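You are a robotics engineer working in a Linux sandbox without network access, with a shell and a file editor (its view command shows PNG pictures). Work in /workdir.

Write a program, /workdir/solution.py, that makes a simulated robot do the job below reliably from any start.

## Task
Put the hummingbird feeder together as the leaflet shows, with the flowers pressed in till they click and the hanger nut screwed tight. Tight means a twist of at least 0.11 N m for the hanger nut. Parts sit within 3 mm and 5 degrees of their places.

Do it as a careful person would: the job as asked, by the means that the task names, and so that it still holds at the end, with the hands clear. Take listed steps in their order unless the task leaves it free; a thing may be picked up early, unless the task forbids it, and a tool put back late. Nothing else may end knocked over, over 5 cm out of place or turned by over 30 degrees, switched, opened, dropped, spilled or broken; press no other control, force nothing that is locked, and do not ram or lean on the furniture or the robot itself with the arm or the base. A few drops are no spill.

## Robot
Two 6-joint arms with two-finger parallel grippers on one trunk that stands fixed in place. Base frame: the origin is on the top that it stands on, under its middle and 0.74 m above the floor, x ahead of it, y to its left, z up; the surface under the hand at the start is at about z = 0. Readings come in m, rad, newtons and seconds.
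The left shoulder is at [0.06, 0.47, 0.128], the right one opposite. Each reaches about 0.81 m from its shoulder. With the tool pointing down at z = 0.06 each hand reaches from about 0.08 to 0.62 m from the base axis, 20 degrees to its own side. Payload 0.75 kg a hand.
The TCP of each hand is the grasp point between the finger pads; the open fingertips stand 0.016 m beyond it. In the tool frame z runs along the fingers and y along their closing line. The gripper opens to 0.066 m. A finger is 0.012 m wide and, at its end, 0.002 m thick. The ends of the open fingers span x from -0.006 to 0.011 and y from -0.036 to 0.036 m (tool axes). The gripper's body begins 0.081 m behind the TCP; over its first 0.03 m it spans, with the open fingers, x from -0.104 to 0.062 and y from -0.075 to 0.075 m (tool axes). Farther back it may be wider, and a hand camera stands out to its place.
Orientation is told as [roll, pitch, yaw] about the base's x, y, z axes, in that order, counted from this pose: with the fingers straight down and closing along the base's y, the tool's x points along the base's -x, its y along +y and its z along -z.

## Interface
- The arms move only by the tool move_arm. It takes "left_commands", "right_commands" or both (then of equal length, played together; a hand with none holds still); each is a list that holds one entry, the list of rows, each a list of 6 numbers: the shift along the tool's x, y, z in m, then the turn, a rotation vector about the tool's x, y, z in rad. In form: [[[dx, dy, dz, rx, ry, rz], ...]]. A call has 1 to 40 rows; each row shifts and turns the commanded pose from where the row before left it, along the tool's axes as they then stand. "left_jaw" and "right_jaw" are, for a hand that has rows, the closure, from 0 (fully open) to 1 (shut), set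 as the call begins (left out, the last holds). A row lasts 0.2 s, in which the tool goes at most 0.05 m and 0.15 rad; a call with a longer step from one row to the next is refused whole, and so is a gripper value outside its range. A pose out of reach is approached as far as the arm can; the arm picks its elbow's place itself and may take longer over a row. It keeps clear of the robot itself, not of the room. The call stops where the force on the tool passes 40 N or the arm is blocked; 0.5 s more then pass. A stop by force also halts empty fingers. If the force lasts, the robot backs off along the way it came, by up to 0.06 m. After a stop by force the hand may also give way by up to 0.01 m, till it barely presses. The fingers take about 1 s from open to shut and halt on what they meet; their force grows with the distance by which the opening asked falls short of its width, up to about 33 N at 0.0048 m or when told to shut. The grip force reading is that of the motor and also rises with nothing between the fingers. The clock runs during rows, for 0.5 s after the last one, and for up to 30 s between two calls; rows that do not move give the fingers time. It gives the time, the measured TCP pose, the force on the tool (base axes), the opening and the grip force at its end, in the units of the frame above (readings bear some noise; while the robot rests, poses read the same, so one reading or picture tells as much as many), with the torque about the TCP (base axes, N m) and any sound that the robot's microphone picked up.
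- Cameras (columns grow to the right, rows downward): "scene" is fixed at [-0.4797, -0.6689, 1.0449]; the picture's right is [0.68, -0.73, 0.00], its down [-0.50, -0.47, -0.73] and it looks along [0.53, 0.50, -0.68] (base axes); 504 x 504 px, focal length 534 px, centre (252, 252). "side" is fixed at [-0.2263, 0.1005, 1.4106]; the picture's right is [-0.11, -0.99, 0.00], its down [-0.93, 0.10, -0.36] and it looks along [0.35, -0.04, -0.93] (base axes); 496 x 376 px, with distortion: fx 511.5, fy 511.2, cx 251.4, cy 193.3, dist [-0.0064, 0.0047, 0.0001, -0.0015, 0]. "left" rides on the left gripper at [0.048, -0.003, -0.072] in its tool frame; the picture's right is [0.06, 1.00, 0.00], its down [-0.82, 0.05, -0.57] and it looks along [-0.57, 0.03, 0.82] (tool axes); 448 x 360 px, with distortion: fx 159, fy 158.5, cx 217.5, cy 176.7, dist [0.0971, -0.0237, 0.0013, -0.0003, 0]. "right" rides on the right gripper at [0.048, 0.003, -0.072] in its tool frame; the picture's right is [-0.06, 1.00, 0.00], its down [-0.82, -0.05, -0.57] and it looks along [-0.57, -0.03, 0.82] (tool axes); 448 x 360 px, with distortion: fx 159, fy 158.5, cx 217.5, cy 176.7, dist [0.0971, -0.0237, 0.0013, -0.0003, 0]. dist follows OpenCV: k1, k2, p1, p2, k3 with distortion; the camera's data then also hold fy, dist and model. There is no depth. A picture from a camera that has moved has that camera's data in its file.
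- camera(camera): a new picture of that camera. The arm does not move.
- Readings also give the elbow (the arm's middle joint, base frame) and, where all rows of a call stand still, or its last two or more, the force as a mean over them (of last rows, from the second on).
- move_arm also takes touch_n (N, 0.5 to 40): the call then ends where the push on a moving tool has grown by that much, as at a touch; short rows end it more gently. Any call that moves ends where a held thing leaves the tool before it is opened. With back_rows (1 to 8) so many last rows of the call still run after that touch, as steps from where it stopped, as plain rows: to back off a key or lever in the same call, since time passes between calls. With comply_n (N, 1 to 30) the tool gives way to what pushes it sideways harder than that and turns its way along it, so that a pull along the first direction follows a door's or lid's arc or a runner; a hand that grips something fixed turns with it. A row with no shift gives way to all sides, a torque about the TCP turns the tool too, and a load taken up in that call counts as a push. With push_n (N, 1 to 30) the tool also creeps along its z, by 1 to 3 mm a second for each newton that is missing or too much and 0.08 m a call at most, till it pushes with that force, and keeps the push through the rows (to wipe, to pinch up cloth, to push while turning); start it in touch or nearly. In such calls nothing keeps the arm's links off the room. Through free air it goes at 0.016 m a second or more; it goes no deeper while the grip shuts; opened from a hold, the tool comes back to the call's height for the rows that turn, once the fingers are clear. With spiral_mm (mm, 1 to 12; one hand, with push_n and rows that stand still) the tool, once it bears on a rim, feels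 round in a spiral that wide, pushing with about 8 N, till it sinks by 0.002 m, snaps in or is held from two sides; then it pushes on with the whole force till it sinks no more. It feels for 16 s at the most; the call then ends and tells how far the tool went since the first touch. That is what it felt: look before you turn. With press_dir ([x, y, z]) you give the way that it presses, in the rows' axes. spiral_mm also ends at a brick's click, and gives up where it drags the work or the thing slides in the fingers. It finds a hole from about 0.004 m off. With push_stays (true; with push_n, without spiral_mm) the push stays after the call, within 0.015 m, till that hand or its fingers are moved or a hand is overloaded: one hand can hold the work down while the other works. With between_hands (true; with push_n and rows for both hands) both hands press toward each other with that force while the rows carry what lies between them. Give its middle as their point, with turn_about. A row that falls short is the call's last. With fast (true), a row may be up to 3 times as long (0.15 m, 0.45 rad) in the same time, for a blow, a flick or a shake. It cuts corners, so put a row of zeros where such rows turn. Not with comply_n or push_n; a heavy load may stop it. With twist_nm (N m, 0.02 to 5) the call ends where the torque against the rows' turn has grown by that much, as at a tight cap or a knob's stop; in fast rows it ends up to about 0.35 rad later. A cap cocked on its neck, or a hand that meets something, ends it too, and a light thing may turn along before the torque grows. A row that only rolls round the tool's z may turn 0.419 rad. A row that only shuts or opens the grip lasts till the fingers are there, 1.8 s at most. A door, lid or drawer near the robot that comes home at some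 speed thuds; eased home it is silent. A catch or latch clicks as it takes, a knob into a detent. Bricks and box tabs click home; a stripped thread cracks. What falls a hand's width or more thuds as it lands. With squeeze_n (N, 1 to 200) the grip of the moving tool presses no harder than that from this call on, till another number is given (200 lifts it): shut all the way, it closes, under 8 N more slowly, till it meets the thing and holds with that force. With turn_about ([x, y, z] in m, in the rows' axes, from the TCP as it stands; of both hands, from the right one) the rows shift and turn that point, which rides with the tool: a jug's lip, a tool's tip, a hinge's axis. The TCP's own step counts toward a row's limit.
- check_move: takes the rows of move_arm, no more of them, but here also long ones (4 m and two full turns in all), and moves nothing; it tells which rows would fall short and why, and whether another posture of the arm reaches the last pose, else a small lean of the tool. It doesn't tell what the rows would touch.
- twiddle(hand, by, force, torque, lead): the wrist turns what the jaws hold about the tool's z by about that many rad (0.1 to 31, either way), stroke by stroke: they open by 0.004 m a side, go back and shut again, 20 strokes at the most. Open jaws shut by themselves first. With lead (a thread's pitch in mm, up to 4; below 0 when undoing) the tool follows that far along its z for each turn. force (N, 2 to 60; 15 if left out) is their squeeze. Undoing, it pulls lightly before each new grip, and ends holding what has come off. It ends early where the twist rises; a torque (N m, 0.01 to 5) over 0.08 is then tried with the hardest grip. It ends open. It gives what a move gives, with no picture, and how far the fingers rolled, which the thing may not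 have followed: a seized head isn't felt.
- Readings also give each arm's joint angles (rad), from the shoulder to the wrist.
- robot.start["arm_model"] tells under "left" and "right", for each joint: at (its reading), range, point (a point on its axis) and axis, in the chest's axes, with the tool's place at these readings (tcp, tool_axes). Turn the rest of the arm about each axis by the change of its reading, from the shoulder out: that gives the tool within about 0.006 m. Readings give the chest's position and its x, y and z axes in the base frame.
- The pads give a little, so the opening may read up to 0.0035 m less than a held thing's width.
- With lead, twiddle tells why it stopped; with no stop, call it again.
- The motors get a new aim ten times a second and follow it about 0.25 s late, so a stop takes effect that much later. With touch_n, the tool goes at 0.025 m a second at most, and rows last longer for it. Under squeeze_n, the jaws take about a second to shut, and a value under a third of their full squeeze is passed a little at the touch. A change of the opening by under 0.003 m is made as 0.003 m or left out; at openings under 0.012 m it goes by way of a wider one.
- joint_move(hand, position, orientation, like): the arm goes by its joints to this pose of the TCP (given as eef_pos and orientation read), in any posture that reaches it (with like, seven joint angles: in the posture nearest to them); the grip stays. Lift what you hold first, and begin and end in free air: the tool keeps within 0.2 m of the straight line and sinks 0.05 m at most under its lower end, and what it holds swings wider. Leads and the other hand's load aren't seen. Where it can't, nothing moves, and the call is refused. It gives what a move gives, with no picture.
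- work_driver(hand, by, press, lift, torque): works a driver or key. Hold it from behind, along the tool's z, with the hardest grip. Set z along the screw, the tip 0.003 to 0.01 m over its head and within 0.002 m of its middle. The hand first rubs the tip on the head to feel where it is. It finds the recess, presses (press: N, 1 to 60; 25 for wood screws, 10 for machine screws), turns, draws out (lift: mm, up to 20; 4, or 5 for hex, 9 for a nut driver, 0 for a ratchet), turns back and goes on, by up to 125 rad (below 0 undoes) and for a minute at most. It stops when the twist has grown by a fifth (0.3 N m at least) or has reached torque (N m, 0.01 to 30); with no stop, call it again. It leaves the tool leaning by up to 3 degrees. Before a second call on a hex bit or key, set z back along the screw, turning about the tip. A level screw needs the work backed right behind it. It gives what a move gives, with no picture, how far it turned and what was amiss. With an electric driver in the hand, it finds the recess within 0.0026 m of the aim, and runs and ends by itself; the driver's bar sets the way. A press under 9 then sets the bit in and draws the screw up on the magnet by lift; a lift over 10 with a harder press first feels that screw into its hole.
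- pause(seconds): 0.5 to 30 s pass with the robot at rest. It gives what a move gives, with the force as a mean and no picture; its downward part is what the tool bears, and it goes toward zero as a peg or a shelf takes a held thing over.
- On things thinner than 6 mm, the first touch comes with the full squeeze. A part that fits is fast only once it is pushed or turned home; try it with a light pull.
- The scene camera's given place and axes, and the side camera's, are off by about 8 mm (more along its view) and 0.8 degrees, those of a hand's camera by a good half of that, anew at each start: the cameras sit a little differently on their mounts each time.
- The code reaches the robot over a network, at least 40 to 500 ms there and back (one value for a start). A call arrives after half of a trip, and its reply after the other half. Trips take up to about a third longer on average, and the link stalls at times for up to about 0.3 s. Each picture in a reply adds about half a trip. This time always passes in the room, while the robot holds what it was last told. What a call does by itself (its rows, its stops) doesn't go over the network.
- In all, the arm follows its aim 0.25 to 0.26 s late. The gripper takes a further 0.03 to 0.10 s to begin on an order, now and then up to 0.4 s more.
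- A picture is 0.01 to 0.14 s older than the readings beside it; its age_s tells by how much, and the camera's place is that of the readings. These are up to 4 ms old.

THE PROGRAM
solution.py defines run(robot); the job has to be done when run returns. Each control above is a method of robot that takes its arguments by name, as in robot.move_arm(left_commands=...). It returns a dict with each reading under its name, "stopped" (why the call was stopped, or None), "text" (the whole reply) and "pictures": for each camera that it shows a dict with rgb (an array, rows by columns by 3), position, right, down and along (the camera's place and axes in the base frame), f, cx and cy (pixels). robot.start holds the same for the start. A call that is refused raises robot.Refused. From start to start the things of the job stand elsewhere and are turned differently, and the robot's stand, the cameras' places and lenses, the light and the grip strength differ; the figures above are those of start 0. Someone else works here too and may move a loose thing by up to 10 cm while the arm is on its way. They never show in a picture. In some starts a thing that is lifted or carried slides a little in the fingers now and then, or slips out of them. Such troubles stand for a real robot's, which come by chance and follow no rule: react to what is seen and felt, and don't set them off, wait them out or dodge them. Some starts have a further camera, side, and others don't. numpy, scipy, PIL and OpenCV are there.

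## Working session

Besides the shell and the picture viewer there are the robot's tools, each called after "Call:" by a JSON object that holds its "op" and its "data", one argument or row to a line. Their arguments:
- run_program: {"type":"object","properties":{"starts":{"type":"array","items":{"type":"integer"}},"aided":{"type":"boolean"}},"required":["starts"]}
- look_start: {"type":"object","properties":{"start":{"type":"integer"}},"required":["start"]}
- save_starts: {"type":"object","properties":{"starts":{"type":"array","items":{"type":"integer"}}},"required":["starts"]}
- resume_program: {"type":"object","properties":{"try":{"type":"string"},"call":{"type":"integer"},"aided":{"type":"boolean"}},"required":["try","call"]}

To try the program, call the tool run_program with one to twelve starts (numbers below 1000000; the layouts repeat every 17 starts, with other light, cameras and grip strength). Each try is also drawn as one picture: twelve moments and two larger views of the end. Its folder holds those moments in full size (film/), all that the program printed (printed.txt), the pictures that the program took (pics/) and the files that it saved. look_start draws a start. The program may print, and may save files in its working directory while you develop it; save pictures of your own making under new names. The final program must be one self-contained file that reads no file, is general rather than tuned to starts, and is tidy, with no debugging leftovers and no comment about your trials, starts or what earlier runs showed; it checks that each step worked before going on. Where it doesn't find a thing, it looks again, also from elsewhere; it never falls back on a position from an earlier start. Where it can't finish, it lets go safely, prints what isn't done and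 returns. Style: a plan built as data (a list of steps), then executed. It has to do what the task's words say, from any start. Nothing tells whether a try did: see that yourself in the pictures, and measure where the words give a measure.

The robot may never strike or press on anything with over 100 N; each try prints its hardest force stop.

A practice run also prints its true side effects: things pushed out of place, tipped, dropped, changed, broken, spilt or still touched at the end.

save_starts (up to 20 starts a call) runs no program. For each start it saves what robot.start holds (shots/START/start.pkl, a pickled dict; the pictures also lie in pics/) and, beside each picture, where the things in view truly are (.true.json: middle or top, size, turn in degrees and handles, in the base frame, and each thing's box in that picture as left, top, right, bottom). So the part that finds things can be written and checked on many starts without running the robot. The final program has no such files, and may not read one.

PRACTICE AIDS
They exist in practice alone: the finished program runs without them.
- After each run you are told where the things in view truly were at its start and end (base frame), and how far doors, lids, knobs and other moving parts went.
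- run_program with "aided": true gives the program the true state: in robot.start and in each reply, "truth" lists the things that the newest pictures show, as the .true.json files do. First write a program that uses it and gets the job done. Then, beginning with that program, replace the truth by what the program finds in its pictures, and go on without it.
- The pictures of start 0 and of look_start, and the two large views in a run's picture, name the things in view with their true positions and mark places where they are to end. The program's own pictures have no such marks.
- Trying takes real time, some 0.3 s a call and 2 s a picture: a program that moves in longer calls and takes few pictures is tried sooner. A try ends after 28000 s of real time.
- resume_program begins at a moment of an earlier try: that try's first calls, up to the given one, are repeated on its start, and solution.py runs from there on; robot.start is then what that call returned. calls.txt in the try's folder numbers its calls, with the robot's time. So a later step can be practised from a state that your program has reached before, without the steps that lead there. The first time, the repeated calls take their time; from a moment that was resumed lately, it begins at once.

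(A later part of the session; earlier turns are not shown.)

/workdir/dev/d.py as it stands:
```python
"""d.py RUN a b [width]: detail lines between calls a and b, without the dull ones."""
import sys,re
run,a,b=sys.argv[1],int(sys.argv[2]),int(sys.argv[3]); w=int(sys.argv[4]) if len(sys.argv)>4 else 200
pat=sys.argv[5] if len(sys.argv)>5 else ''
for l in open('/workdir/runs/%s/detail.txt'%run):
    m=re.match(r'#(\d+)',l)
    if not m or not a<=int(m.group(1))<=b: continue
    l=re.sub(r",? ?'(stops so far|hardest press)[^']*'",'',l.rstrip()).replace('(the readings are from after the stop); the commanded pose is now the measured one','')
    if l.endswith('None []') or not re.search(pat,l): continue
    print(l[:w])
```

Call:
{"op": "run_program", "data": {
  "starts": [117,122,123,124,125,126,127,128,129,130,131,132],
  "aided": true
}}

```text
start 117: the program ran to its end; ended at 1437 s after 938 calls; force stops 0; side effects: none; picture: runs/048_start117/film.png
truly, at the start (base frame, m): feeder basin middle [0.34, 0.127, 0.097], turned -98.0 degrees; feeder cover middle [0.372, 0.387, 0.014], turned -44.0 degrees; nectar tube middle [0.224, 0.394, 0.043], turned 136.0 degrees; tube stopper middle [0.116, 0.258, 0.009], turned 10.0 degrees; rain shade middle [0.582, -0.097, 0.021], turned 82.0 degrees; ant moat middle [0.43, -0.242, 0.011], turned 21.0 degrees; feeding flower middle [0.185, 0.149, 0.013], turned -66.0 degrees; feeding flower middle [0.167, -0.121, 0.013], turned -60.0 degrees; feeding flower middle [0.508, 0.023, 0.013], turned 10.0 degrees; feeding flower middle [0.314, -0.203, 0.013], turned -151.0 degrees; feeding flower middle [0.338, -0.143, 0.013], turned -158.0 degrees; hanger nut middle [0.101, -0.157, 0.014],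 turned 104.0 degrees; flower rack middle [0.26, -0.085, 0.011], turned -90.0 degrees; leaflet middle [0.613, 0.328, 0.133], turned -89.0 degrees
truly, at the end (base frame, m): feeder basin middle [0.327, 0.129, 0.097], turned -24.0 degrees; feeder cover middle [0.327, 0.13, 0.032], turned 38.0 degrees; nectar tube middle [0.327, 0.129, 0.073], turned 156.0 degrees; tube stopper middle [0.327, 0.129, 0.117], turned 80.0 degrees; rain shade middle [0.326, 0.129, 0.139], turned 90.0 degrees; ant moat middle [0.327, 0.129, 0.171], turned -27.0 degrees; feeding flower middle [0.297, 0.168, 0.033], turned 17.0 degrees; feeding flower middle [0.354, 0.17, 0.033], turned -76.0 degrees; feeding flower middle [0.328, 0.082, 0.033], turned 33.0 degrees; feeding flower middle [0.282, 0.114, 0.033], turned 82.0 degrees; feeding flower middle [0.373, 0.117, 0.033], turned 144.0 degrees; hanger nut middle [0.326, 0.129, 0.2], turned -86.0 degrees
#902 Setback: the nut jams above its seat
The feeder is put together.

start 122: the program ran to its end; ended at 1143 s after 874 calls; force stops 0; side effects: none; picture: runs/048_start122/film.png
truly, at the start (base frame, m): feeder basin middle [0.394, -0.065, 0.097], turned -75.0 degrees; feeder cover middle [0.167, 0.26, 0.014], turned -112.0 degrees; nectar tube middle [0.344, 0.299, 0.043], turned -81.0 degrees; tube stopper middle [0.355, 0.139, 0.009], turned 0.0 degrees; rain shade middle [0.53, -0.296, 0.021], turned -103.0 degrees; ant moat middle [0.063, -0.231, 0.011], turned 80.0 degrees; feeding flower middle [0.31, -0.394, 0.013], turned 168.0 degrees; feeding flower middle [0.321, -0.524, 0.013], turned -73.0 degrees; feeding flower middle [0.47, -0.444, 0.013], turned -168.0 degrees; feeding flower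 middle [0.205, -0.186, 0.013], turned 91.0 degrees; feeding flower middle [0.342, -0.327, 0.013], turned -167.0 degrees; hanger nut middle [0.412, -0.507, 0.014], turned -11.0 degrees; flower rack middle [0.26, -0.285, 0.011], turned -90.0 degrees; leaflet middle [0.651, 0.09, 0.133], turned -87.0 degrees
truly, at the end (base frame, m): feeder basin middle [0.321, -0.077, 0.097], turned 66.0 degrees; feeder cover middle [0.32, -0.078, 0.032], turned 140.0 degrees; nectar tube middle [0.319, -0.078, 0.073], turned -96.0 degrees; tube stopper middle [0.32, -0.078, 0.117], turned 40.0 degrees; rain shade middle [0.32, -0.077, 0.139], turned -98.0 degrees; ant moat middle [0.32, -0.077, 0.171], turned 19.0 degrees; feeding flower middle [0.345, -0.119, 0.033], turned 109.0 degrees; feeding flower middle [0.275, -0.06, 0.033], turned 40.0 degrees; feeding flower middle [0.289, -0.115, 0.033], turned -13.0 degrees; feeding flower middle [0.366, -0.067, 0.033], turned 137.0 degrees; feeding flower middle [0.323, -0.03, 0.033], turned -58.0 degrees; hanger nut middle [0.321, -0.078, 0.2], turned -141.0 degrees; flower rack middle [0.26, -0.285, 0.011], turned -90.0 degrees
The feeder is put together.

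start 123: the program ran to its end; ended at 1364 s after 831 calls; force stops 0; side effects: none; picture: runs/048_start123/film.png
truly, at the start (base frame, m): feeder basin middle [0.267, 0.026, 0.097], turned -89.0 degrees; feeder cover middle [0.205, 0.286, 0.014], turned 9.0 degrees; nectar tube middle [0.226, 0.453, 0.043], turned 165.0 degrees; tube stopper middle [0.344, 0.294, 0.009], turned -90.0 degrees; rain shade middle [0.558, -0.24, 0.021], turned -175.0 degrees; ant moat middle [0.435, -0.453, 0.011], turned 94.0 degrees; feeding flower middle [0.111, -0.286, 0.013], turned -57.0 degrees; feeding flower middle [0.136, -0.054, 0.013], turned 146.0 degrees; feeding flower middle [0.257, -0.14, 0.013], turned 54.0 degrees; feeding flower middle [0.196, -0.452, 0.013], turned -114.0 degrees; feeding flower middle [0.397, -0.14, 0.013], turned -94.0 degrees; hanger nut middle [0.303, -0.381, 0.014], turned -46.0 degrees; leaflet middle [0.539, 0.147, 0.133], turned -88.0 degrees; flower rack middle [0.287, -0.223, 0.011], turned -99.0 degrees
truly, at the end (base frame, m): feeder basin middle [0.275, 0.045, 0.097], turned -172.0 degrees; feeder cover middle [0.276, 0.044, 0.032], turned 45.0 degrees; nectar tube middle [0.276, 0.043, 0.073], turned 157.0 degrees; tube stopper middle [0.275, 0.044, 0.117], turned 137.0 degrees; rain shade middle [0.276, 0.044, 0.139], turned -161.0 degrees; ant moat middle [0.275, 0.044, 0.171], turned -58.0 degrees; feeding flower middle [0.298, 0.086, 0.033], turned -23.0 degrees; feeding flower middle [0.323, 0.036, 0.033], turned 72.0 degrees; feeding flower middle [0.242, 0.078, 0.033], turned 13.0 degrees; feeding flower middle [0.283, -0.004, 0.033], turned 160.0 degrees; feeding flower middle [0.233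, 0.022, 0.033], turned -57.0 degrees; hanger nut middle [0.275, 0.045, 0.2], turned 94.0 degrees; flower rack middle [0.287, -0.223, 0.011], turned -99.0 degrees
The feeder is put together.

start 124: the program ran to its end; ended at 1441 s after 915 calls; force stops 0; side effects: none; picture: runs/048_start124/film.png
truly, at the start (base frame, m): feeder basin middle [0.333, 0.029, 0.097], turned -98.0 degrees; feeder cover middle [0.197, 0.243, 0.014], turned 79.0 degrees; nectar tube middle [0.203, 0.453, 0.043], turned -178.0 degrees; tube stopper middle [0.345, 0.458, 0.009], turned -86.0 degrees; rain shade middle [0.496, -0.204, 0.021], turned 88.0 degrees; ant moat middle [0.343, -0.364, 0.011], turned -7.0 degrees; feeding flower middle [0.171, -0.364, 0.013], turned 55.0 degrees; feeding flower middle [0.183, -0.001, 0.013], turned 47.0 degrees; feeding flower middle [0.203, -0.225, 0.013], turned 35.0 degrees; feeding flower middle [0.193, -0.126, 0.013], turned 19.0 degrees; feeding flower middle [0.312, -0.218, 0.013], turned 41.0 degrees; hanger nut middle [0.247, -0.4, 0.014], turned 144.0 degrees; flower rack middle [0.26, -0.185, 0.011], turned -90.0 degrees; leaflet middle [0.619, 0.239, 0.133], turned -83.0 degrees
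truly, at the end (base frame, m): feeder basin middle [0.334, 0.079, 0.097], turned 66.0 degrees; feeder cover middle [0.334, 0.076, 0.032], turned -76.0 degrees; nectar tube middle [0.334, 0.076, 0.073], turned -143.0 degrees; tube stopper middle [0.334, 0.077, 0.117], turned 141.0 degrees; rain shade middle [0.334, 0.077, 0.139], turned 84.0 degrees; ant moat middle [0.334, 0.077, 0.171], turned 154.0 degrees; feeding flower middle [0.289, 0.095, 0.033], turned -158.0 degrees; feeding flower middle [0.303, 0.04, 0.033], turned -144.0 degrees; feeding flower middle [0.337, 0.124, 0.033], turned 123.0 degrees; feeding flower middle [0.38, 0.088, 0.033], turned -46.0 degrees; feeding flower middle [0.359, 0.036, 0.033], turned -23.0 degrees; hanger nut middle [0.334, 0.078, 0.2], turned -77.0 degrees
#523 Setback: the right hand met something
The feeder is put together.

start 125: the program ran to its end; ended at 1196 s after 814 calls; force stops 0; side effects: none; picture: runs/048_start125/film.png
truly, at the start (base frame, m): feeder basin middle [0.251, -0.03, 0.097], turned -86.0 degrees; feeder cover middle [0.215, 0.181, 0.014], turned -88.0 degrees; nectar tube middle [0.045, 0.14, 0.043], turned 150.0 degrees; tube stopper middle [0.129, 0.339, 0.009], turned -43.0 degrees; rain shade middle [0.439, -0.259, 0.021], turned -99.0 degrees; ant moat middle [0.408, -0.395, 0.011], turned 24.0 degrees; feeding flower middle [0.119, -0.065, 0.013], turned -6.0 degrees; feeding flower middle [0.301, -0.405, 0.013], turned -70.0 degrees; feeding flower middle [0.066, -0.206, 0.013], turned 16.0 degrees; feeding flower middle [0.071, -0.318, 0.013], turned -64.0 degrees; feeding flower middle [0.308, -0.48, 0.013], turned 123.0 degrees; hanger nut middle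 [0.001, -0.305, 0.014], turned -3.0 degrees; leaflet middle [0.496, 0.145, 0.133], turned -91.0 degrees; flower rack middle [0.16, -0.235, 0.011], turned -90.0 degrees
truly, at the end (base frame, m): feeder basin middle [0.25, -0.034, 0.097], turned -94.0 degrees; feeder cover middle [0.251, -0.033, 0.032], turned -95.0 degrees; nectar tube middle [0.251, -0.033, 0.073], turned 122.0 degrees; tube stopper middle [0.251, -0.033, 0.117], turned 37.0 degrees; rain shade middle [0.251, -0.034, 0.139], turned -101.0 degrees; ant moat middle [0.251, -0.034, 0.171], turned 68.0 degrees; feeding flower middle [0.27, 0.011, 0.033], turned 17.0 degrees; feeding flower middle [0.215, -0.001, 0.033], turned -44.0 degrees; feeding flower middle [0.262, -0.08, 0.033], turned -40.0 degrees; feeding flower middle [0.21, -0.057, 0.033], turned 65.0 degrees; feeding flower middle [0.299, -0.037, 0.033], turned 68.0 degrees; hanger nut middle [0.25, -0.033, 0.2], turned 53.0 degrees; flower rack middle [0.16, -0.235, 0.011], turned -90.0 degrees
#465 Setback: the right arm has no free way
The feeder is put together.

start 126: the program ran to its end; ended at 1135 s after 843 calls; force stops 0; side effects: none; picture: runs/048_start126/film.png
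truly, at the start (base frame, m): feeder basin middle [0.37, 0.02, 0.097], turned -95.0 degrees; feeder cover middle [0.439, 0.382, 0.014], turned -1.0 degrees; nectar tube middle [0.398, 0.229, 0.043], turned -170.0 degrees; tube stopper middle [0.269, 0.39, 0.009], turned -156.0 degrees; rain shade middle [0.457, -0.182, 0.021], turned 89.0 degrees; ant moat middle [0.275, -0.33, 0.011], turned 90.0 degrees; feeding flower middle [0.12, -0.224, 0.013], turned 36.0 degrees; feeding flower middle [0.269, -0.254, 0.013], turned -105.0 degrees; feeding flower middle [0.217, -0.392, 0.013], turned -69.0 degrees; feeding flower middle [0.207, -0.002, 0.013], turned -2.0 degrees; feeding flower middle [0.454, -0.316, 0.013], turned 66.0 degrees; hanger nut middle [0.346, -0.449, 0.014], turned -56.0 degrees; flower rack middle [0.202, -0.173, 0.011], turned -75.0 degrees; leaflet middle [0.644, 0.142, 0.133], turned -88.0 degrees
truly, at the end (base frame, m): feeder basin middle [0.367, 0.097, 0.097], turned 178.0 degrees; feeder cover middle [0.368, 0.097, 0.032], turned -111.0 degrees; nectar tube middle [0.368, 0.097, 0.073], turned 153.0 degrees; tube stopper middle [0.367, 0.097, 0.117], turned -73.0 degrees; rain shade middle [0.367, 0.097, 0.139], turned 90.0 degrees; ant moat middle [0.367, 0.097, 0.171], turned 2.0 degrees; feeding flower middle [0.399, 0.134, 0.033], turned -172.0 degrees; feeding flower middle [0.322, 0.084, 0.033], turned 73.0 degrees; feeding flower middle [0.366, 0.049, 0.033], turned -141.0 degrees; feeding flower middle [0.413, 0.08, 0.033], turned -60.0 degrees; feeding flower middle [0.342, 0.137, 0.033], turned -165.0 degrees; hanger nut middle [0.368, 0.097, 0.2], turned 110.0 degrees
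The feeder is put together.

start 127: the program ran to its end; ended at 1170 s after 842 calls; force stops 0; side effects: none; picture: runs/048_start127/film.png
truly, at the start (base frame, m): feeder basin middle [0.355, 0.059, 0.097], turned -90.0 degrees; feeder cover middle [0.251, 0.307, 0.014], turned -93.0 degrees; nectar tube middle [0.106, 0.314, 0.043], turned 65.0 degrees; tube stopper middle [0.448, 0.207, 0.009], turned -124.0 degrees; rain shade middle [0.512, -0.173, 0.021], turned -118.0 degrees; ant moat middle [0.472, -0.359, 0.011], turned 119.0 degrees; feeding flower middle [0.194, 0.053, 0.013], turned -4.0 degrees; feeding flower middle [0.481, 0.11, 0.013], turned 12.0 degrees; feeding flower middle [0.327, -0.165, 0.013], turned 76.0 degrees; feeding flower middle [0.219, -0.289, 0.013], turned 108.0 degrees; feeding flower middle [0.175, -0.175, 0.013], turned -100.0 degrees; hanger nut middle [0.302, -0.351, 0.014], turned -141.0 degrees; flower rack middle [0.207, -0.122, 0.011], turned -70.0 degrees; leaflet middle [0.64, 0.293, 0.133], turned -89.0 degrees
truly, at the end (base frame, m): feeder basin middle [0.339, 0.062, 0.097], turned -31.0 degrees; feeder cover middle [0.338, 0.063, 0.032], turned -30.0 degrees; nectar tube middle [0.337, 0.063, 0.073], turned 146.0 degrees; tube stopper middle [0.338, 0.063, 0.117], turned -172.0 degrees; rain shade middle [0.337, 0.063, 0.139], turned -124.0 degrees; ant moat middle [0.338, 0.062, 0.171], turned -135.0 degrees; feeding flower middle [0.342, 0.016, 0.033], turned -130.0 degrees; feeding flower middle [0.306, 0.099, 0.033], turned 60.0 degrees; feeding flower middle [0.362, 0.105, 0.033], turned 82.0 degrees; feeding flower middle [0.294, 0.044, 0.033], turned -14.0 degrees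; feeding flower middle [0.385, 0.053, 0.033], turned 57.0 degrees; hanger nut middle [0.338, 0.062, 0.2], turned 104.0 degrees
The feeder is put together.

start 128: the program ran to its end; ended at 1242 s after 852 calls; force stops 0; side effects: none; picture: runs/048_start128/film.png
truly, at the start (base frame, m): feeder basin middle [0.376, 0.133, 0.097], turned -90.0 degrees; feeder cover middle [0.228, 0.368, 0.014], turned 97.0 degrees; nectar tube middle [0.314, 0.544, 0.043], turned 180.0 degrees; tube stopper middle [0.363, 0.353, 0.009], turned -120.0 degrees; rain shade middle [0.53, -0.181, 0.021], turned -76.0 degrees; ant moat middle [0.507, -0.013, 0.011], turned -151.0 degrees; feeding flower middle [0.161, 0.04, 0.013], turned -85.0 degrees; feeding flower middle [0.261, -0.27, 0.013], turned -178.0 degrees; feeding flower middle [0.434, -0.028, 0.013], turned 174.0 degrees; feeding flower middle [0.153, -0.241, 0.013], turned 106.0 degrees; feeding flower middle [0.224, 0.093, 0.013], turned 57.0 degrees; hanger nut middle [0.429, -0.347, 0.014], turned -44.0 degrees; leaflet middle [0.657, 0.338, 0.133], turned -89.0 degrees; flower rack middle [0.227, -0.123, 0.011], turned -102.0 degrees
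truly, at the end (base frame, m): feeder basin middle [0.381, 0.131, 0.097], turned -26.0 degrees; feeder cover middle [0.381, 0.131, 0.032], turned -170.0 degrees; nectar tube middle [0.381, 0.13, 0.073], turned 97.0 degrees; tube stopper middle [0.381, 0.131, 0.117], turned 177.0 degrees; rain shade middle [0.381, 0.131, 0.139], turned -73.0 degrees; ant moat middle [0.381, 0.131, 0.171], turned -155.0 degrees; feeding flower middle [0.402, 0.174, 0.033], turned 29.0 degrees; feeding flower middle [0.429, 0.124, 0.033], turned -115.0 degrees; feeding flower middle [0.39, 0.083, 0.033], turned -55.0 degrees; feeding flower middle [0.339, 0.108, 0.033], turned -70.0 degrees; feeding flower middle [0.346, 0.164, 0.033], turned 149.0 degrees; hanger nut middle [0.38, 0.132, 0.2], turned 123.0 degrees
The feeder is put together.

start 129: the program ran to its end; ended at 1306 s after 960 calls; force stops 0; side effects: none; picture: runs/048_start129/film.png
truly, at the start (base frame, m): feeder basin middle [0.351, 0.037, 0.097], turned -99.0 degrees; feeder cover middle [0.224, 0.286, 0.014], turned -3.0 degrees; nectar tube middle [0.475, 0.333, 0.043], turned 176.0 degrees; tube stopper middle [0.325, 0.453, 0.009], turned 12.0 degrees; rain shade middle [0.392, -0.18, 0.021], turned 95.0 degrees; ant moat middle [0.168, -0.345, 0.011], turned 53.0 degrees; feeding flower middle [0.177, 0.173, 0.013], turned 7.0 degrees; feeding flower middle [0.201, -0.414, 0.013], turned 99.0 degrees; feeding flower middle [0.209, -0.074, 0.013], turned -24.0 degrees; feeding flower middle [0.27, -0.421, 0.013], turned 92.0 degrees; feeding flower middle [0.511, -0.109, 0.013], turned -74.0 degrees; hanger nut middle [0.096, -0.282, 0.014], turned 108.0 degrees; flower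 rack middle [0.26, -0.185, 0.011], turned -90.0 degrees; leaflet middle [0.63, 0.159, 0.133], turned -92.0 degrees
truly, at the end (base frame, m): feeder basin middle [0.348, 0.071, 0.097], turned 69.0 degrees; feeder cover middle [0.348, 0.069, 0.032], turned -76.0 degrees; nectar tube middle [0.348, 0.07, 0.073], turned 147.0 degrees; tube stopper middle [0.348, 0.071, 0.117], turned -139.0 degrees; rain shade middle [0.348, 0.071, 0.139], turned 80.0 degrees; ant moat middle [0.348, 0.07, 0.171], turned -177.0 degrees; feeding flower middle [0.317, 0.033, 0.033], turned -179.0 degrees; feeding flower middle [0.304, 0.087, 0.033], turned -94.0 degrees; feeding flower middle [0.351, 0.117, 0.033], turned 75.0 degrees; feeding flower middle [0.374, 0.029, 0.033], turned 85.0 degrees; feeding flower middle [0.395, 0.081, 0.033], turned 58.0 degrees; hanger nut middle [0.347, 0.07, 0.2], turned 103.0 degrees
#382 Setback: the tube slipped out of the fingers
The feeder is put together.

start 130: the program ran to its end; ended at 1460 s after 842 calls; force stops 0; side effects: none; picture: runs/048_start130/film.png
truly, at the start (base frame, m): feeder basin middle [0.38, 0.022, 0.097], turned -97.0 degrees; feeder cover middle [0.17, 0.227, 0.014], turned -75.0 degrees; nectar tube middle [0.37, 0.271, 0.043], turned 50.0 degrees; tube stopper middle [0.328, 0.411, 0.009], turned 78.0 degrees; rain shade middle [0.562, -0.252, 0.021], turned 12.0 degrees; ant moat middle [0.364, -0.324, 0.011], turned -164.0 degrees; feeding flower middle [0.225, 0.063, 0.013], turned -82.0 degrees; feeding flower middle [0.349, -0.201, 0.013], turned -49.0 degrees; feeding flower middle [0.187, -0.171, 0.013], turned 50.0 degrees; feeding flower middle [0.307, -0.451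, 0.013], turned -21.0 degrees; feeding flower middle [0.17, -0.269, 0.009], turned -9.0 degrees; hanger nut middle [0.067, -0.282, 0.014], turned -93.0 degrees; flower rack middle [0.253, -0.206, 0.011], turned -89.0 degrees; leaflet middle [0.624, 0.231, 0.133], turned -86.0 degrees
truly, at the end (base frame, m): feeder basin middle [0.389, -0.132, 0.097], turned 63.0 degrees; feeder cover middle [0.389, -0.132, 0.032], turned 135.0 degrees; nectar tube middle [0.39, -0.132, 0.073], turned 79.0 degrees; tube stopper middle [0.389, -0.132, 0.117], turned -87.0 degrees; rain shade middle [0.389, -0.133, 0.139], turned 29.0 degrees; ant moat middle [0.389, -0.133, 0.171], turned -151.0 degrees; feeding flower middle [0.437, -0.125, 0.033], turned -34.0 degrees; feeding flower middle [0.397, -0.085, 0.033], turned 94.0 degrees; feeding flower middle [0.411, -0.175, 0.033], turned -76.0 degrees; feeding flower middle [0.347, -0.11, 0.033], turned 128.0 degrees; feeding flower middle [0.355, -0.166, 0.033], turned -98.0 degrees; hanger nut middle [0.389, -0.132, 0.2], turned -150.0 degrees
The feeder is put together.

start 131: the program ran to its end; ended at 1161 s after 864 calls; force stops 0; side effects: none; picture: runs/048_start131/film.png
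truly, at the start (base frame, m): feeder basin middle [0.4, 0.06, 0.097], turned -104.0 degrees; feeder cover middle [0.197, 0.31, 0.014], turned -155.0 degrees; nectar tube middle [0.224, 0.071, 0.043], turned 76.0 degrees; tube stopper middle [0.363, 0.341, 0.009], turned 127.0 degrees; rain shade middle [0.415, -0.203, 0.021], turned -41.0 degrees; ant moat middle [0.313, -0.451, 0.011], turned -22.0 degrees; feeding flower middle [0.244, 0.164, 0.013], turned -105.0 degrees; feeding flower middle [0.207, -0.016, 0.013], turned 67.0 degrees; feeding flower middle [0.241, -0.43, 0.013], turned -53.0 degrees; feeding flower middle [0.467, -0.358, 0.013], turned 51.0 degrees; feeding flower middle [0.325, -0.383, 0.013], turned -2.0 degrees; hanger nut middle [0.179, -0.204, 0.014], turned 167.0 degrees; flower rack middle [0.26, -0.185, 0.011], turned -90.0 degrees; leaflet middle [0.637, 0.261, 0.133], turned -89.0 degrees
truly, at the end (base frame, m): feeder basin middle [0.37, 0.118, 0.097], turned -141.0 degrees; feeder cover middle [0.372, 0.117, 0.032], turned -141.0 degrees; nectar tube middle [0.371, 0.117, 0.073], turned 14.0 degrees; tube stopper middle [0.371, 0.118, 0.117], turned 91.0 degrees; rain shade middle [0.371, 0.118, 0.139], turned -49.0 degrees; ant moat middle [0.371, 0.118, 0.171], turned -162.0 degrees; feeding flower middle [0.416, 0.135, 0.033], turned -113.0 degrees; feeding flower middle [0.325, 0.13, 0.033], turned -122.0 degrees; feeding flower middle [0.402, 0.08, 0.033], turned -75.0 degrees; feeding flower middle [0.346, 0.077, 0.033], turned 57.0 degrees; feeding flower middle [0.369, 0.165, 0.033], turned 176.0 degrees; hanger nut middle [0.371, 0.118, 0.2], turned 129.0 degrees
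The feeder is put together.

start 132: the program ran to its end; ended at 1190 s after 863 calls; force stops 0; side effects: none; picture: runs/048_start132/film.png
truly, at the start (base frame, m): feeder basin middle [0.336, -0.05, 0.097], turned -88.0 degrees; feeder cover middle [0.241, 0.206, 0.014], turned -178.0 degrees; nectar tube middle [0.371, 0.099, 0.043], turned -129.0 degrees; tube stopper middle [0.328, 0.406, 0.009], turned -105.0 degrees; rain shade middle [0.375, -0.288, 0.021], turned -172.0 degrees; ant moat middle [0.2, -0.508, 0.011], turned 71.0 degrees; feeding flower middle [0.204, -0.391, 0.013], turned -120.0 degrees; feeding flower middle [0.175, 0.014, 0.013], turned -40.0 degrees; feeding flower middle [0.383, -0.463, 0.013], turned -60.0 degrees; feeding flower middle [0.118, -0.357, 0.013], turned 74.0 degrees; feeding flower middle [0.269, -0.45, 0.013], turned -23.0 degrees; hanger nut middle [0.196, -0.088, 0.014], turned 96.0 degrees; leaflet middle [0.56, 0.065, 0.133], turned -89.0 degrees; flower rack middle [0.21, -0.235, 0.011], turned -90.0 degrees
truly, at the end (base frame, m): feeder basin middle [0.341, -0.081, 0.097], turned 51.0 degrees; feeder cover middle [0.341, -0.082, 0.032], turned 51.0 degrees; nectar tube middle [0.341, -0.082, 0.073], turned -150.0 degrees; tube stopper middle [0.34, -0.083, 0.117], turned -130.0 degrees; rain shade middle [0.34, -0.083, 0.139], turned -179.0 degrees; ant moat middle [0.34, -0.083, 0.171], turned -28.0 degrees; feeding flower middle [0.358, -0.037, 0.033], turned -25.0 degrees; feeding flower middle [0.354, -0.129, 0.033], turned -123.0 degrees; feeding flower middle [0.304, -0.052, 0.033], turned 33.0 degrees; feeding flower middle [0.389, -0.085, 0.033], turned -15.0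 degrees; feeding flower middle [0.301, -0.109, 0.033], turned 140.0 degrees; hanger nut middle [0.34, -0.082, 0.2], turned 39.0 degrees; flower rack middle [0.21, -0.235, 0.011], turned -90.0 degrees
The feeder is put together.
```

```bash
cd /workdir/dev; cat t53.py; python3 d.py 048_start117 840 940 220 | grep -v "roll" | tail -32; echo; python3 d.py 048_start124 505 535 240; echo; python3 d.py 048_start125 455 475 240
```

```text
from sn import *
import sys
def series(run):
    L=[x for x in read_log(run) if not isinstance(x[2],str)]
    D=open('/workdir/runs/%s/detail.txt'%run).read().splitlines()
    ns=[int(l.split()[0][1:]) for l in D if 'STROKE' in l]; n0=[int(l.split()[0][1:]) for l in D if 'PECK nut' in l][-1]
    hand=[k for k in L[ns[0]][1] if k.endswith('commands')][0][:-9]
    out=[];prev=None;tot=0;w0=None
    for n in range(n0,len(L)):
        name,kw,r=L[n]
        if name=='camera' or hand+'_grip_width' not in r: continue
        tr={o['name']:o for o in r.get('truth') or []}
        if 'hanger nut' not in tr or 'feeder basin' not in tr: continue
        rel=tr['hanger nut']['yaw']-tr['feeder basin']['yaw']
        if prev is not None: tot+=-((rel-prev+180)%360-180)
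        prev=rel; T=read_tool(r,hand); tw=-axis_of(T)@r[hand+'_ft_torque']; w=read_joints(r,hand)[5]
        out.append(dict(n=n,tot=tot,tw=tw,w=w,dw=0 if w0 is None else w-w0,width=r[hand+'_grip_width'],gf=r[hand+'_grip_force'],F=np.array(r[hand+'_force']),M=np.array(r[hand+'_ft_torque']),z=T[2,3],p=pos(T),basin=tr['feeder basin'],nut=tr['hanger nut'],moat=tr.get('ant moat'),tr=tr,rel=rel))
        w0=w
    return out
if __name__=='__main__':
    ims=[]
    for run in sys.argv[1:]:
        S=series(run); im=np.full((200,620,3),255,np.uint8)
        X=lambda t:int((t-2000)*1.0); Y=lambda v:int(150-v*260)
        for v in (-.1,0,.1,.2,.3,.4,.5): cv2.line(im,(0,Y(v)),(619,Y(v)),(200,200,200) if v else (0,0,0))
        for t in range(2000,2700,100): cv2.line(im,(X(t),0),(X(t),199),(200,200,200)); cv2.putText(im,str(t),(X(t),197),0,.35,(0,0,0))
        back=False
        for a,b in zip(S,S[1:]):
            if b['width']<.03 and abs(b['dw'])>.02:
                back|=b['dw']<0
                c=(0,160,0) if b['dw']<0 else (255,0,0) if back else (0,0,255)
                if a['width']<.03 and abs(a['dw'])>.02: cv2.line(im,(X(a['tot']),Y(a['tw'])),(X(b['tot']),Y(b['tw'])),c)
                cv2.circle(im,(X(b['tot']),Y(b['tw'])),1,c,-1)
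        cv2.putText(im,run+' max %d'%max(s['tot'] for s in S),(2,12),0,.45,(0,0,0)); ims.append(im)
    sheet(ims,2)
#840   press 24 True [323.5 128.6 203.5] F [1.6, -0.7, 27.6]
#881   press 0 True [324.1 127.9 203.2] F [-0.2, 0.0, -1.4]
#881 STROKE 2204:-107/20(0,219.7,39.9) 2208:29/194(23,219.5,2.7) 2212:73/209(25,219.5,2.7) 2217:49/217(23,219.5,2.7) 2221:79/180(22,219.5,2.7) 2225:73/229(26,219.4,2.7) 2230:92/213(22,219.4,2.7) 2235:63/227(28,219.3,2.7)
#885 look left w39.9 sh0.97 mo0.82 nu0.94 MISS
#890   press 12 True [325.7 127.2 205.2] F [0.5, -1.7, 14.4]
#891   press 24 True [325.1 127.5 205.2] F [0.8, -0.8, 24.7]
#902   press 0 True [323.8 126.5 205.4] F [3.6, -4.3, 3.7]
#902 STROKE 2384:-71/10(1,219.6,39.9) 2387:113/241(28,221.2,2.3) 2392:134/182(29,221.1,2.3) 2396:94/202(29,221.1,2.3) 2401:94/238(28,221.1,2.3) 2405:106/258(28,220.9,2.5) 2410:125/229(29,220.9,2.5) 2414:99/277(25,220.9,2
#902 SETBACK the nut jams above its seat ['screw', '<genexpr>', 'stroke', 'stroke']
#908 look left w49.6 sh0.99 mo0.76 nu0.83 MISS
#908 APPROACH nut@basin p[  0.1   0.9 182.4] tilt 0.3 az -26 spin 18.0 sup 0.83/1.00 TRUE [326, 126, 200] foot 0.182 tilt 0 left pitch 0 final True q [-0.92  0.28  1.13  0.02  1.75 -2.46]
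#912 look left w49.6 sh0.97 mo0.86 nu0.91 MISS
#920   press 12 True [324.4 129.7 203.3] F [1.4, -1.5, 16.8]
#921   press 24 True [324.4 129.8 203.3] F [0.3, -0.2, 25.1]
#925   press 0 True [324.1 130.1 203.6] F [-3.1, 1.1, 0.0]
#925 STROKE 2420:-41/56(2,220.1,49.6) 2420:221/295(20,219.0,2.7) 2420:466/364(23,219.0,3.4) 2420:456/326(26,218.9,3.4) nut@basin p[  0.1   1.  182.5] tilt 0.3 az -20 spin 18.0 sup 0.91/1.00 TRUE [326, 129, 200] foot 0.18
#929 look left w39.9 sh0.98 mo0.77 nu0.82 MISS
#929 STEP screw the hanger nut tight True t 1413.1 real 1204 cpu 28
#933 look left w39.9 ba0.67 co0.79 sh0.76 mo0.81 nu0.90 MISS fl
#937 look left w39.9 ba0.71 co0.60 sh0.89 mo0.94 fl0.91 fl0.96 nu0.90 MISS fl
#938 STEP look the feeder over True t 1436.9 real 15 cpu 1

#505   PECK moat aim [ 0.   0.  16.8] got [-0.5  0.5  9. ] True F [-0.4, -2.4, 0.8]
#513 look right w55.7 sh0.97 mo0.87 MISS tu,fl
#513 LEFT moat@basin p[ -0.1  -0.2 160.8] tilt 0.2 az 140 spin -6.5 sup 0.87/0.97 TRUE [331, 78, 171] foot 0.16 tilt 0
#513 STEP put the ant moat on True t 868.5 real 61 cpu 2
#517 look right w49.9  MISS tu,fl
#521 look right w49.9 nu0.63 MISS tu,fl
#521 APPROACH nut@table p[ 258.2 -413.8   13.4] tilt 87.6 az 133 spin 3.7 sup 0.63/1.00 TRUE [247, -400, 14] foot 0.0 tilt 90 right pitch -40 final False q [ 1.17 -0.15  2.59 -0.72  1.15  2.47]
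#522   t=894.7 move_arm None ["right hand out of reach, approached as far as the arm can: row 3 (row 3: the arm would meet the robot's body; short by 0.007 m and 0.0 rad)"]
#523   t=895.6 move_arm None ["right hand out of reach, approached as far as the arm can: row 1 (row 1: the arm would meet the robot's body; short by 0.012 m and 0.017 rad)"]
#523 SETBACK the right hand met something ['screw', 'bring', 'grip', 'settle', 'correct']
#530 look right w49.9 nu0.65 MISS tu,fl
#530 APPROACH nut@table p[ 257.4 -413.6   13.5] tilt 87.6 az 134 spin 4.3 sup 0.65/1.00 TRUE [247, -400, 14] foot 0.0 tilt 90 right pitch 26 final False q [-0.06 -0.07  2.33  0.3   1.24  0.62]

#459 look right w49.6 nu0.89 MISS
#459 APPROACH nut@table p[ -18.8 -304.2   14.2] tilt 89.1 az -3 spin 14.1 sup 0.89/1.00 TRUE [1, -305, 14] foot 0.0 tilt 90 right pitch 37 final False q [ 2.49  0.03  2.32 -0.37  1.37 -0.38]
#465 look right w27.2 nu1.00 MISS  nut@right p[-7.5 -0.2  5.4] tilt 90.4 az -3 spin 14.1 sup 1.00/0.58 TRUE [-1, -305, 61] foot 0.046 tilt 91
#465 SETBACK the right arm has no free way ['screw', 'bring', 'carry', 'travel']
#467 look right w27.2 nu0.98 MISS  nut@right p[-7.6 -0.2  5.5] tilt 91.0 az -3 spin 13.9 sup 0.98/0.58 TRUE [-2, -303, 62] foot 0.047 tilt 91
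#471 look right w27.2 ba0.69 nu0.98 MISS  nut@right p[-7.7 -0.3  5.7] tilt 91.2 az 109 spin 13.7 sup 0.98/0.55 TRUE [303, -181, 58] foot 0.044 tilt 91
```

```bash
cd /workdir/dev; python3 t53.py 048_start117 048_start12{2,3,4,5,6,7,8,9} 048_start13{0,1,2}
```

```text
(no output)
```

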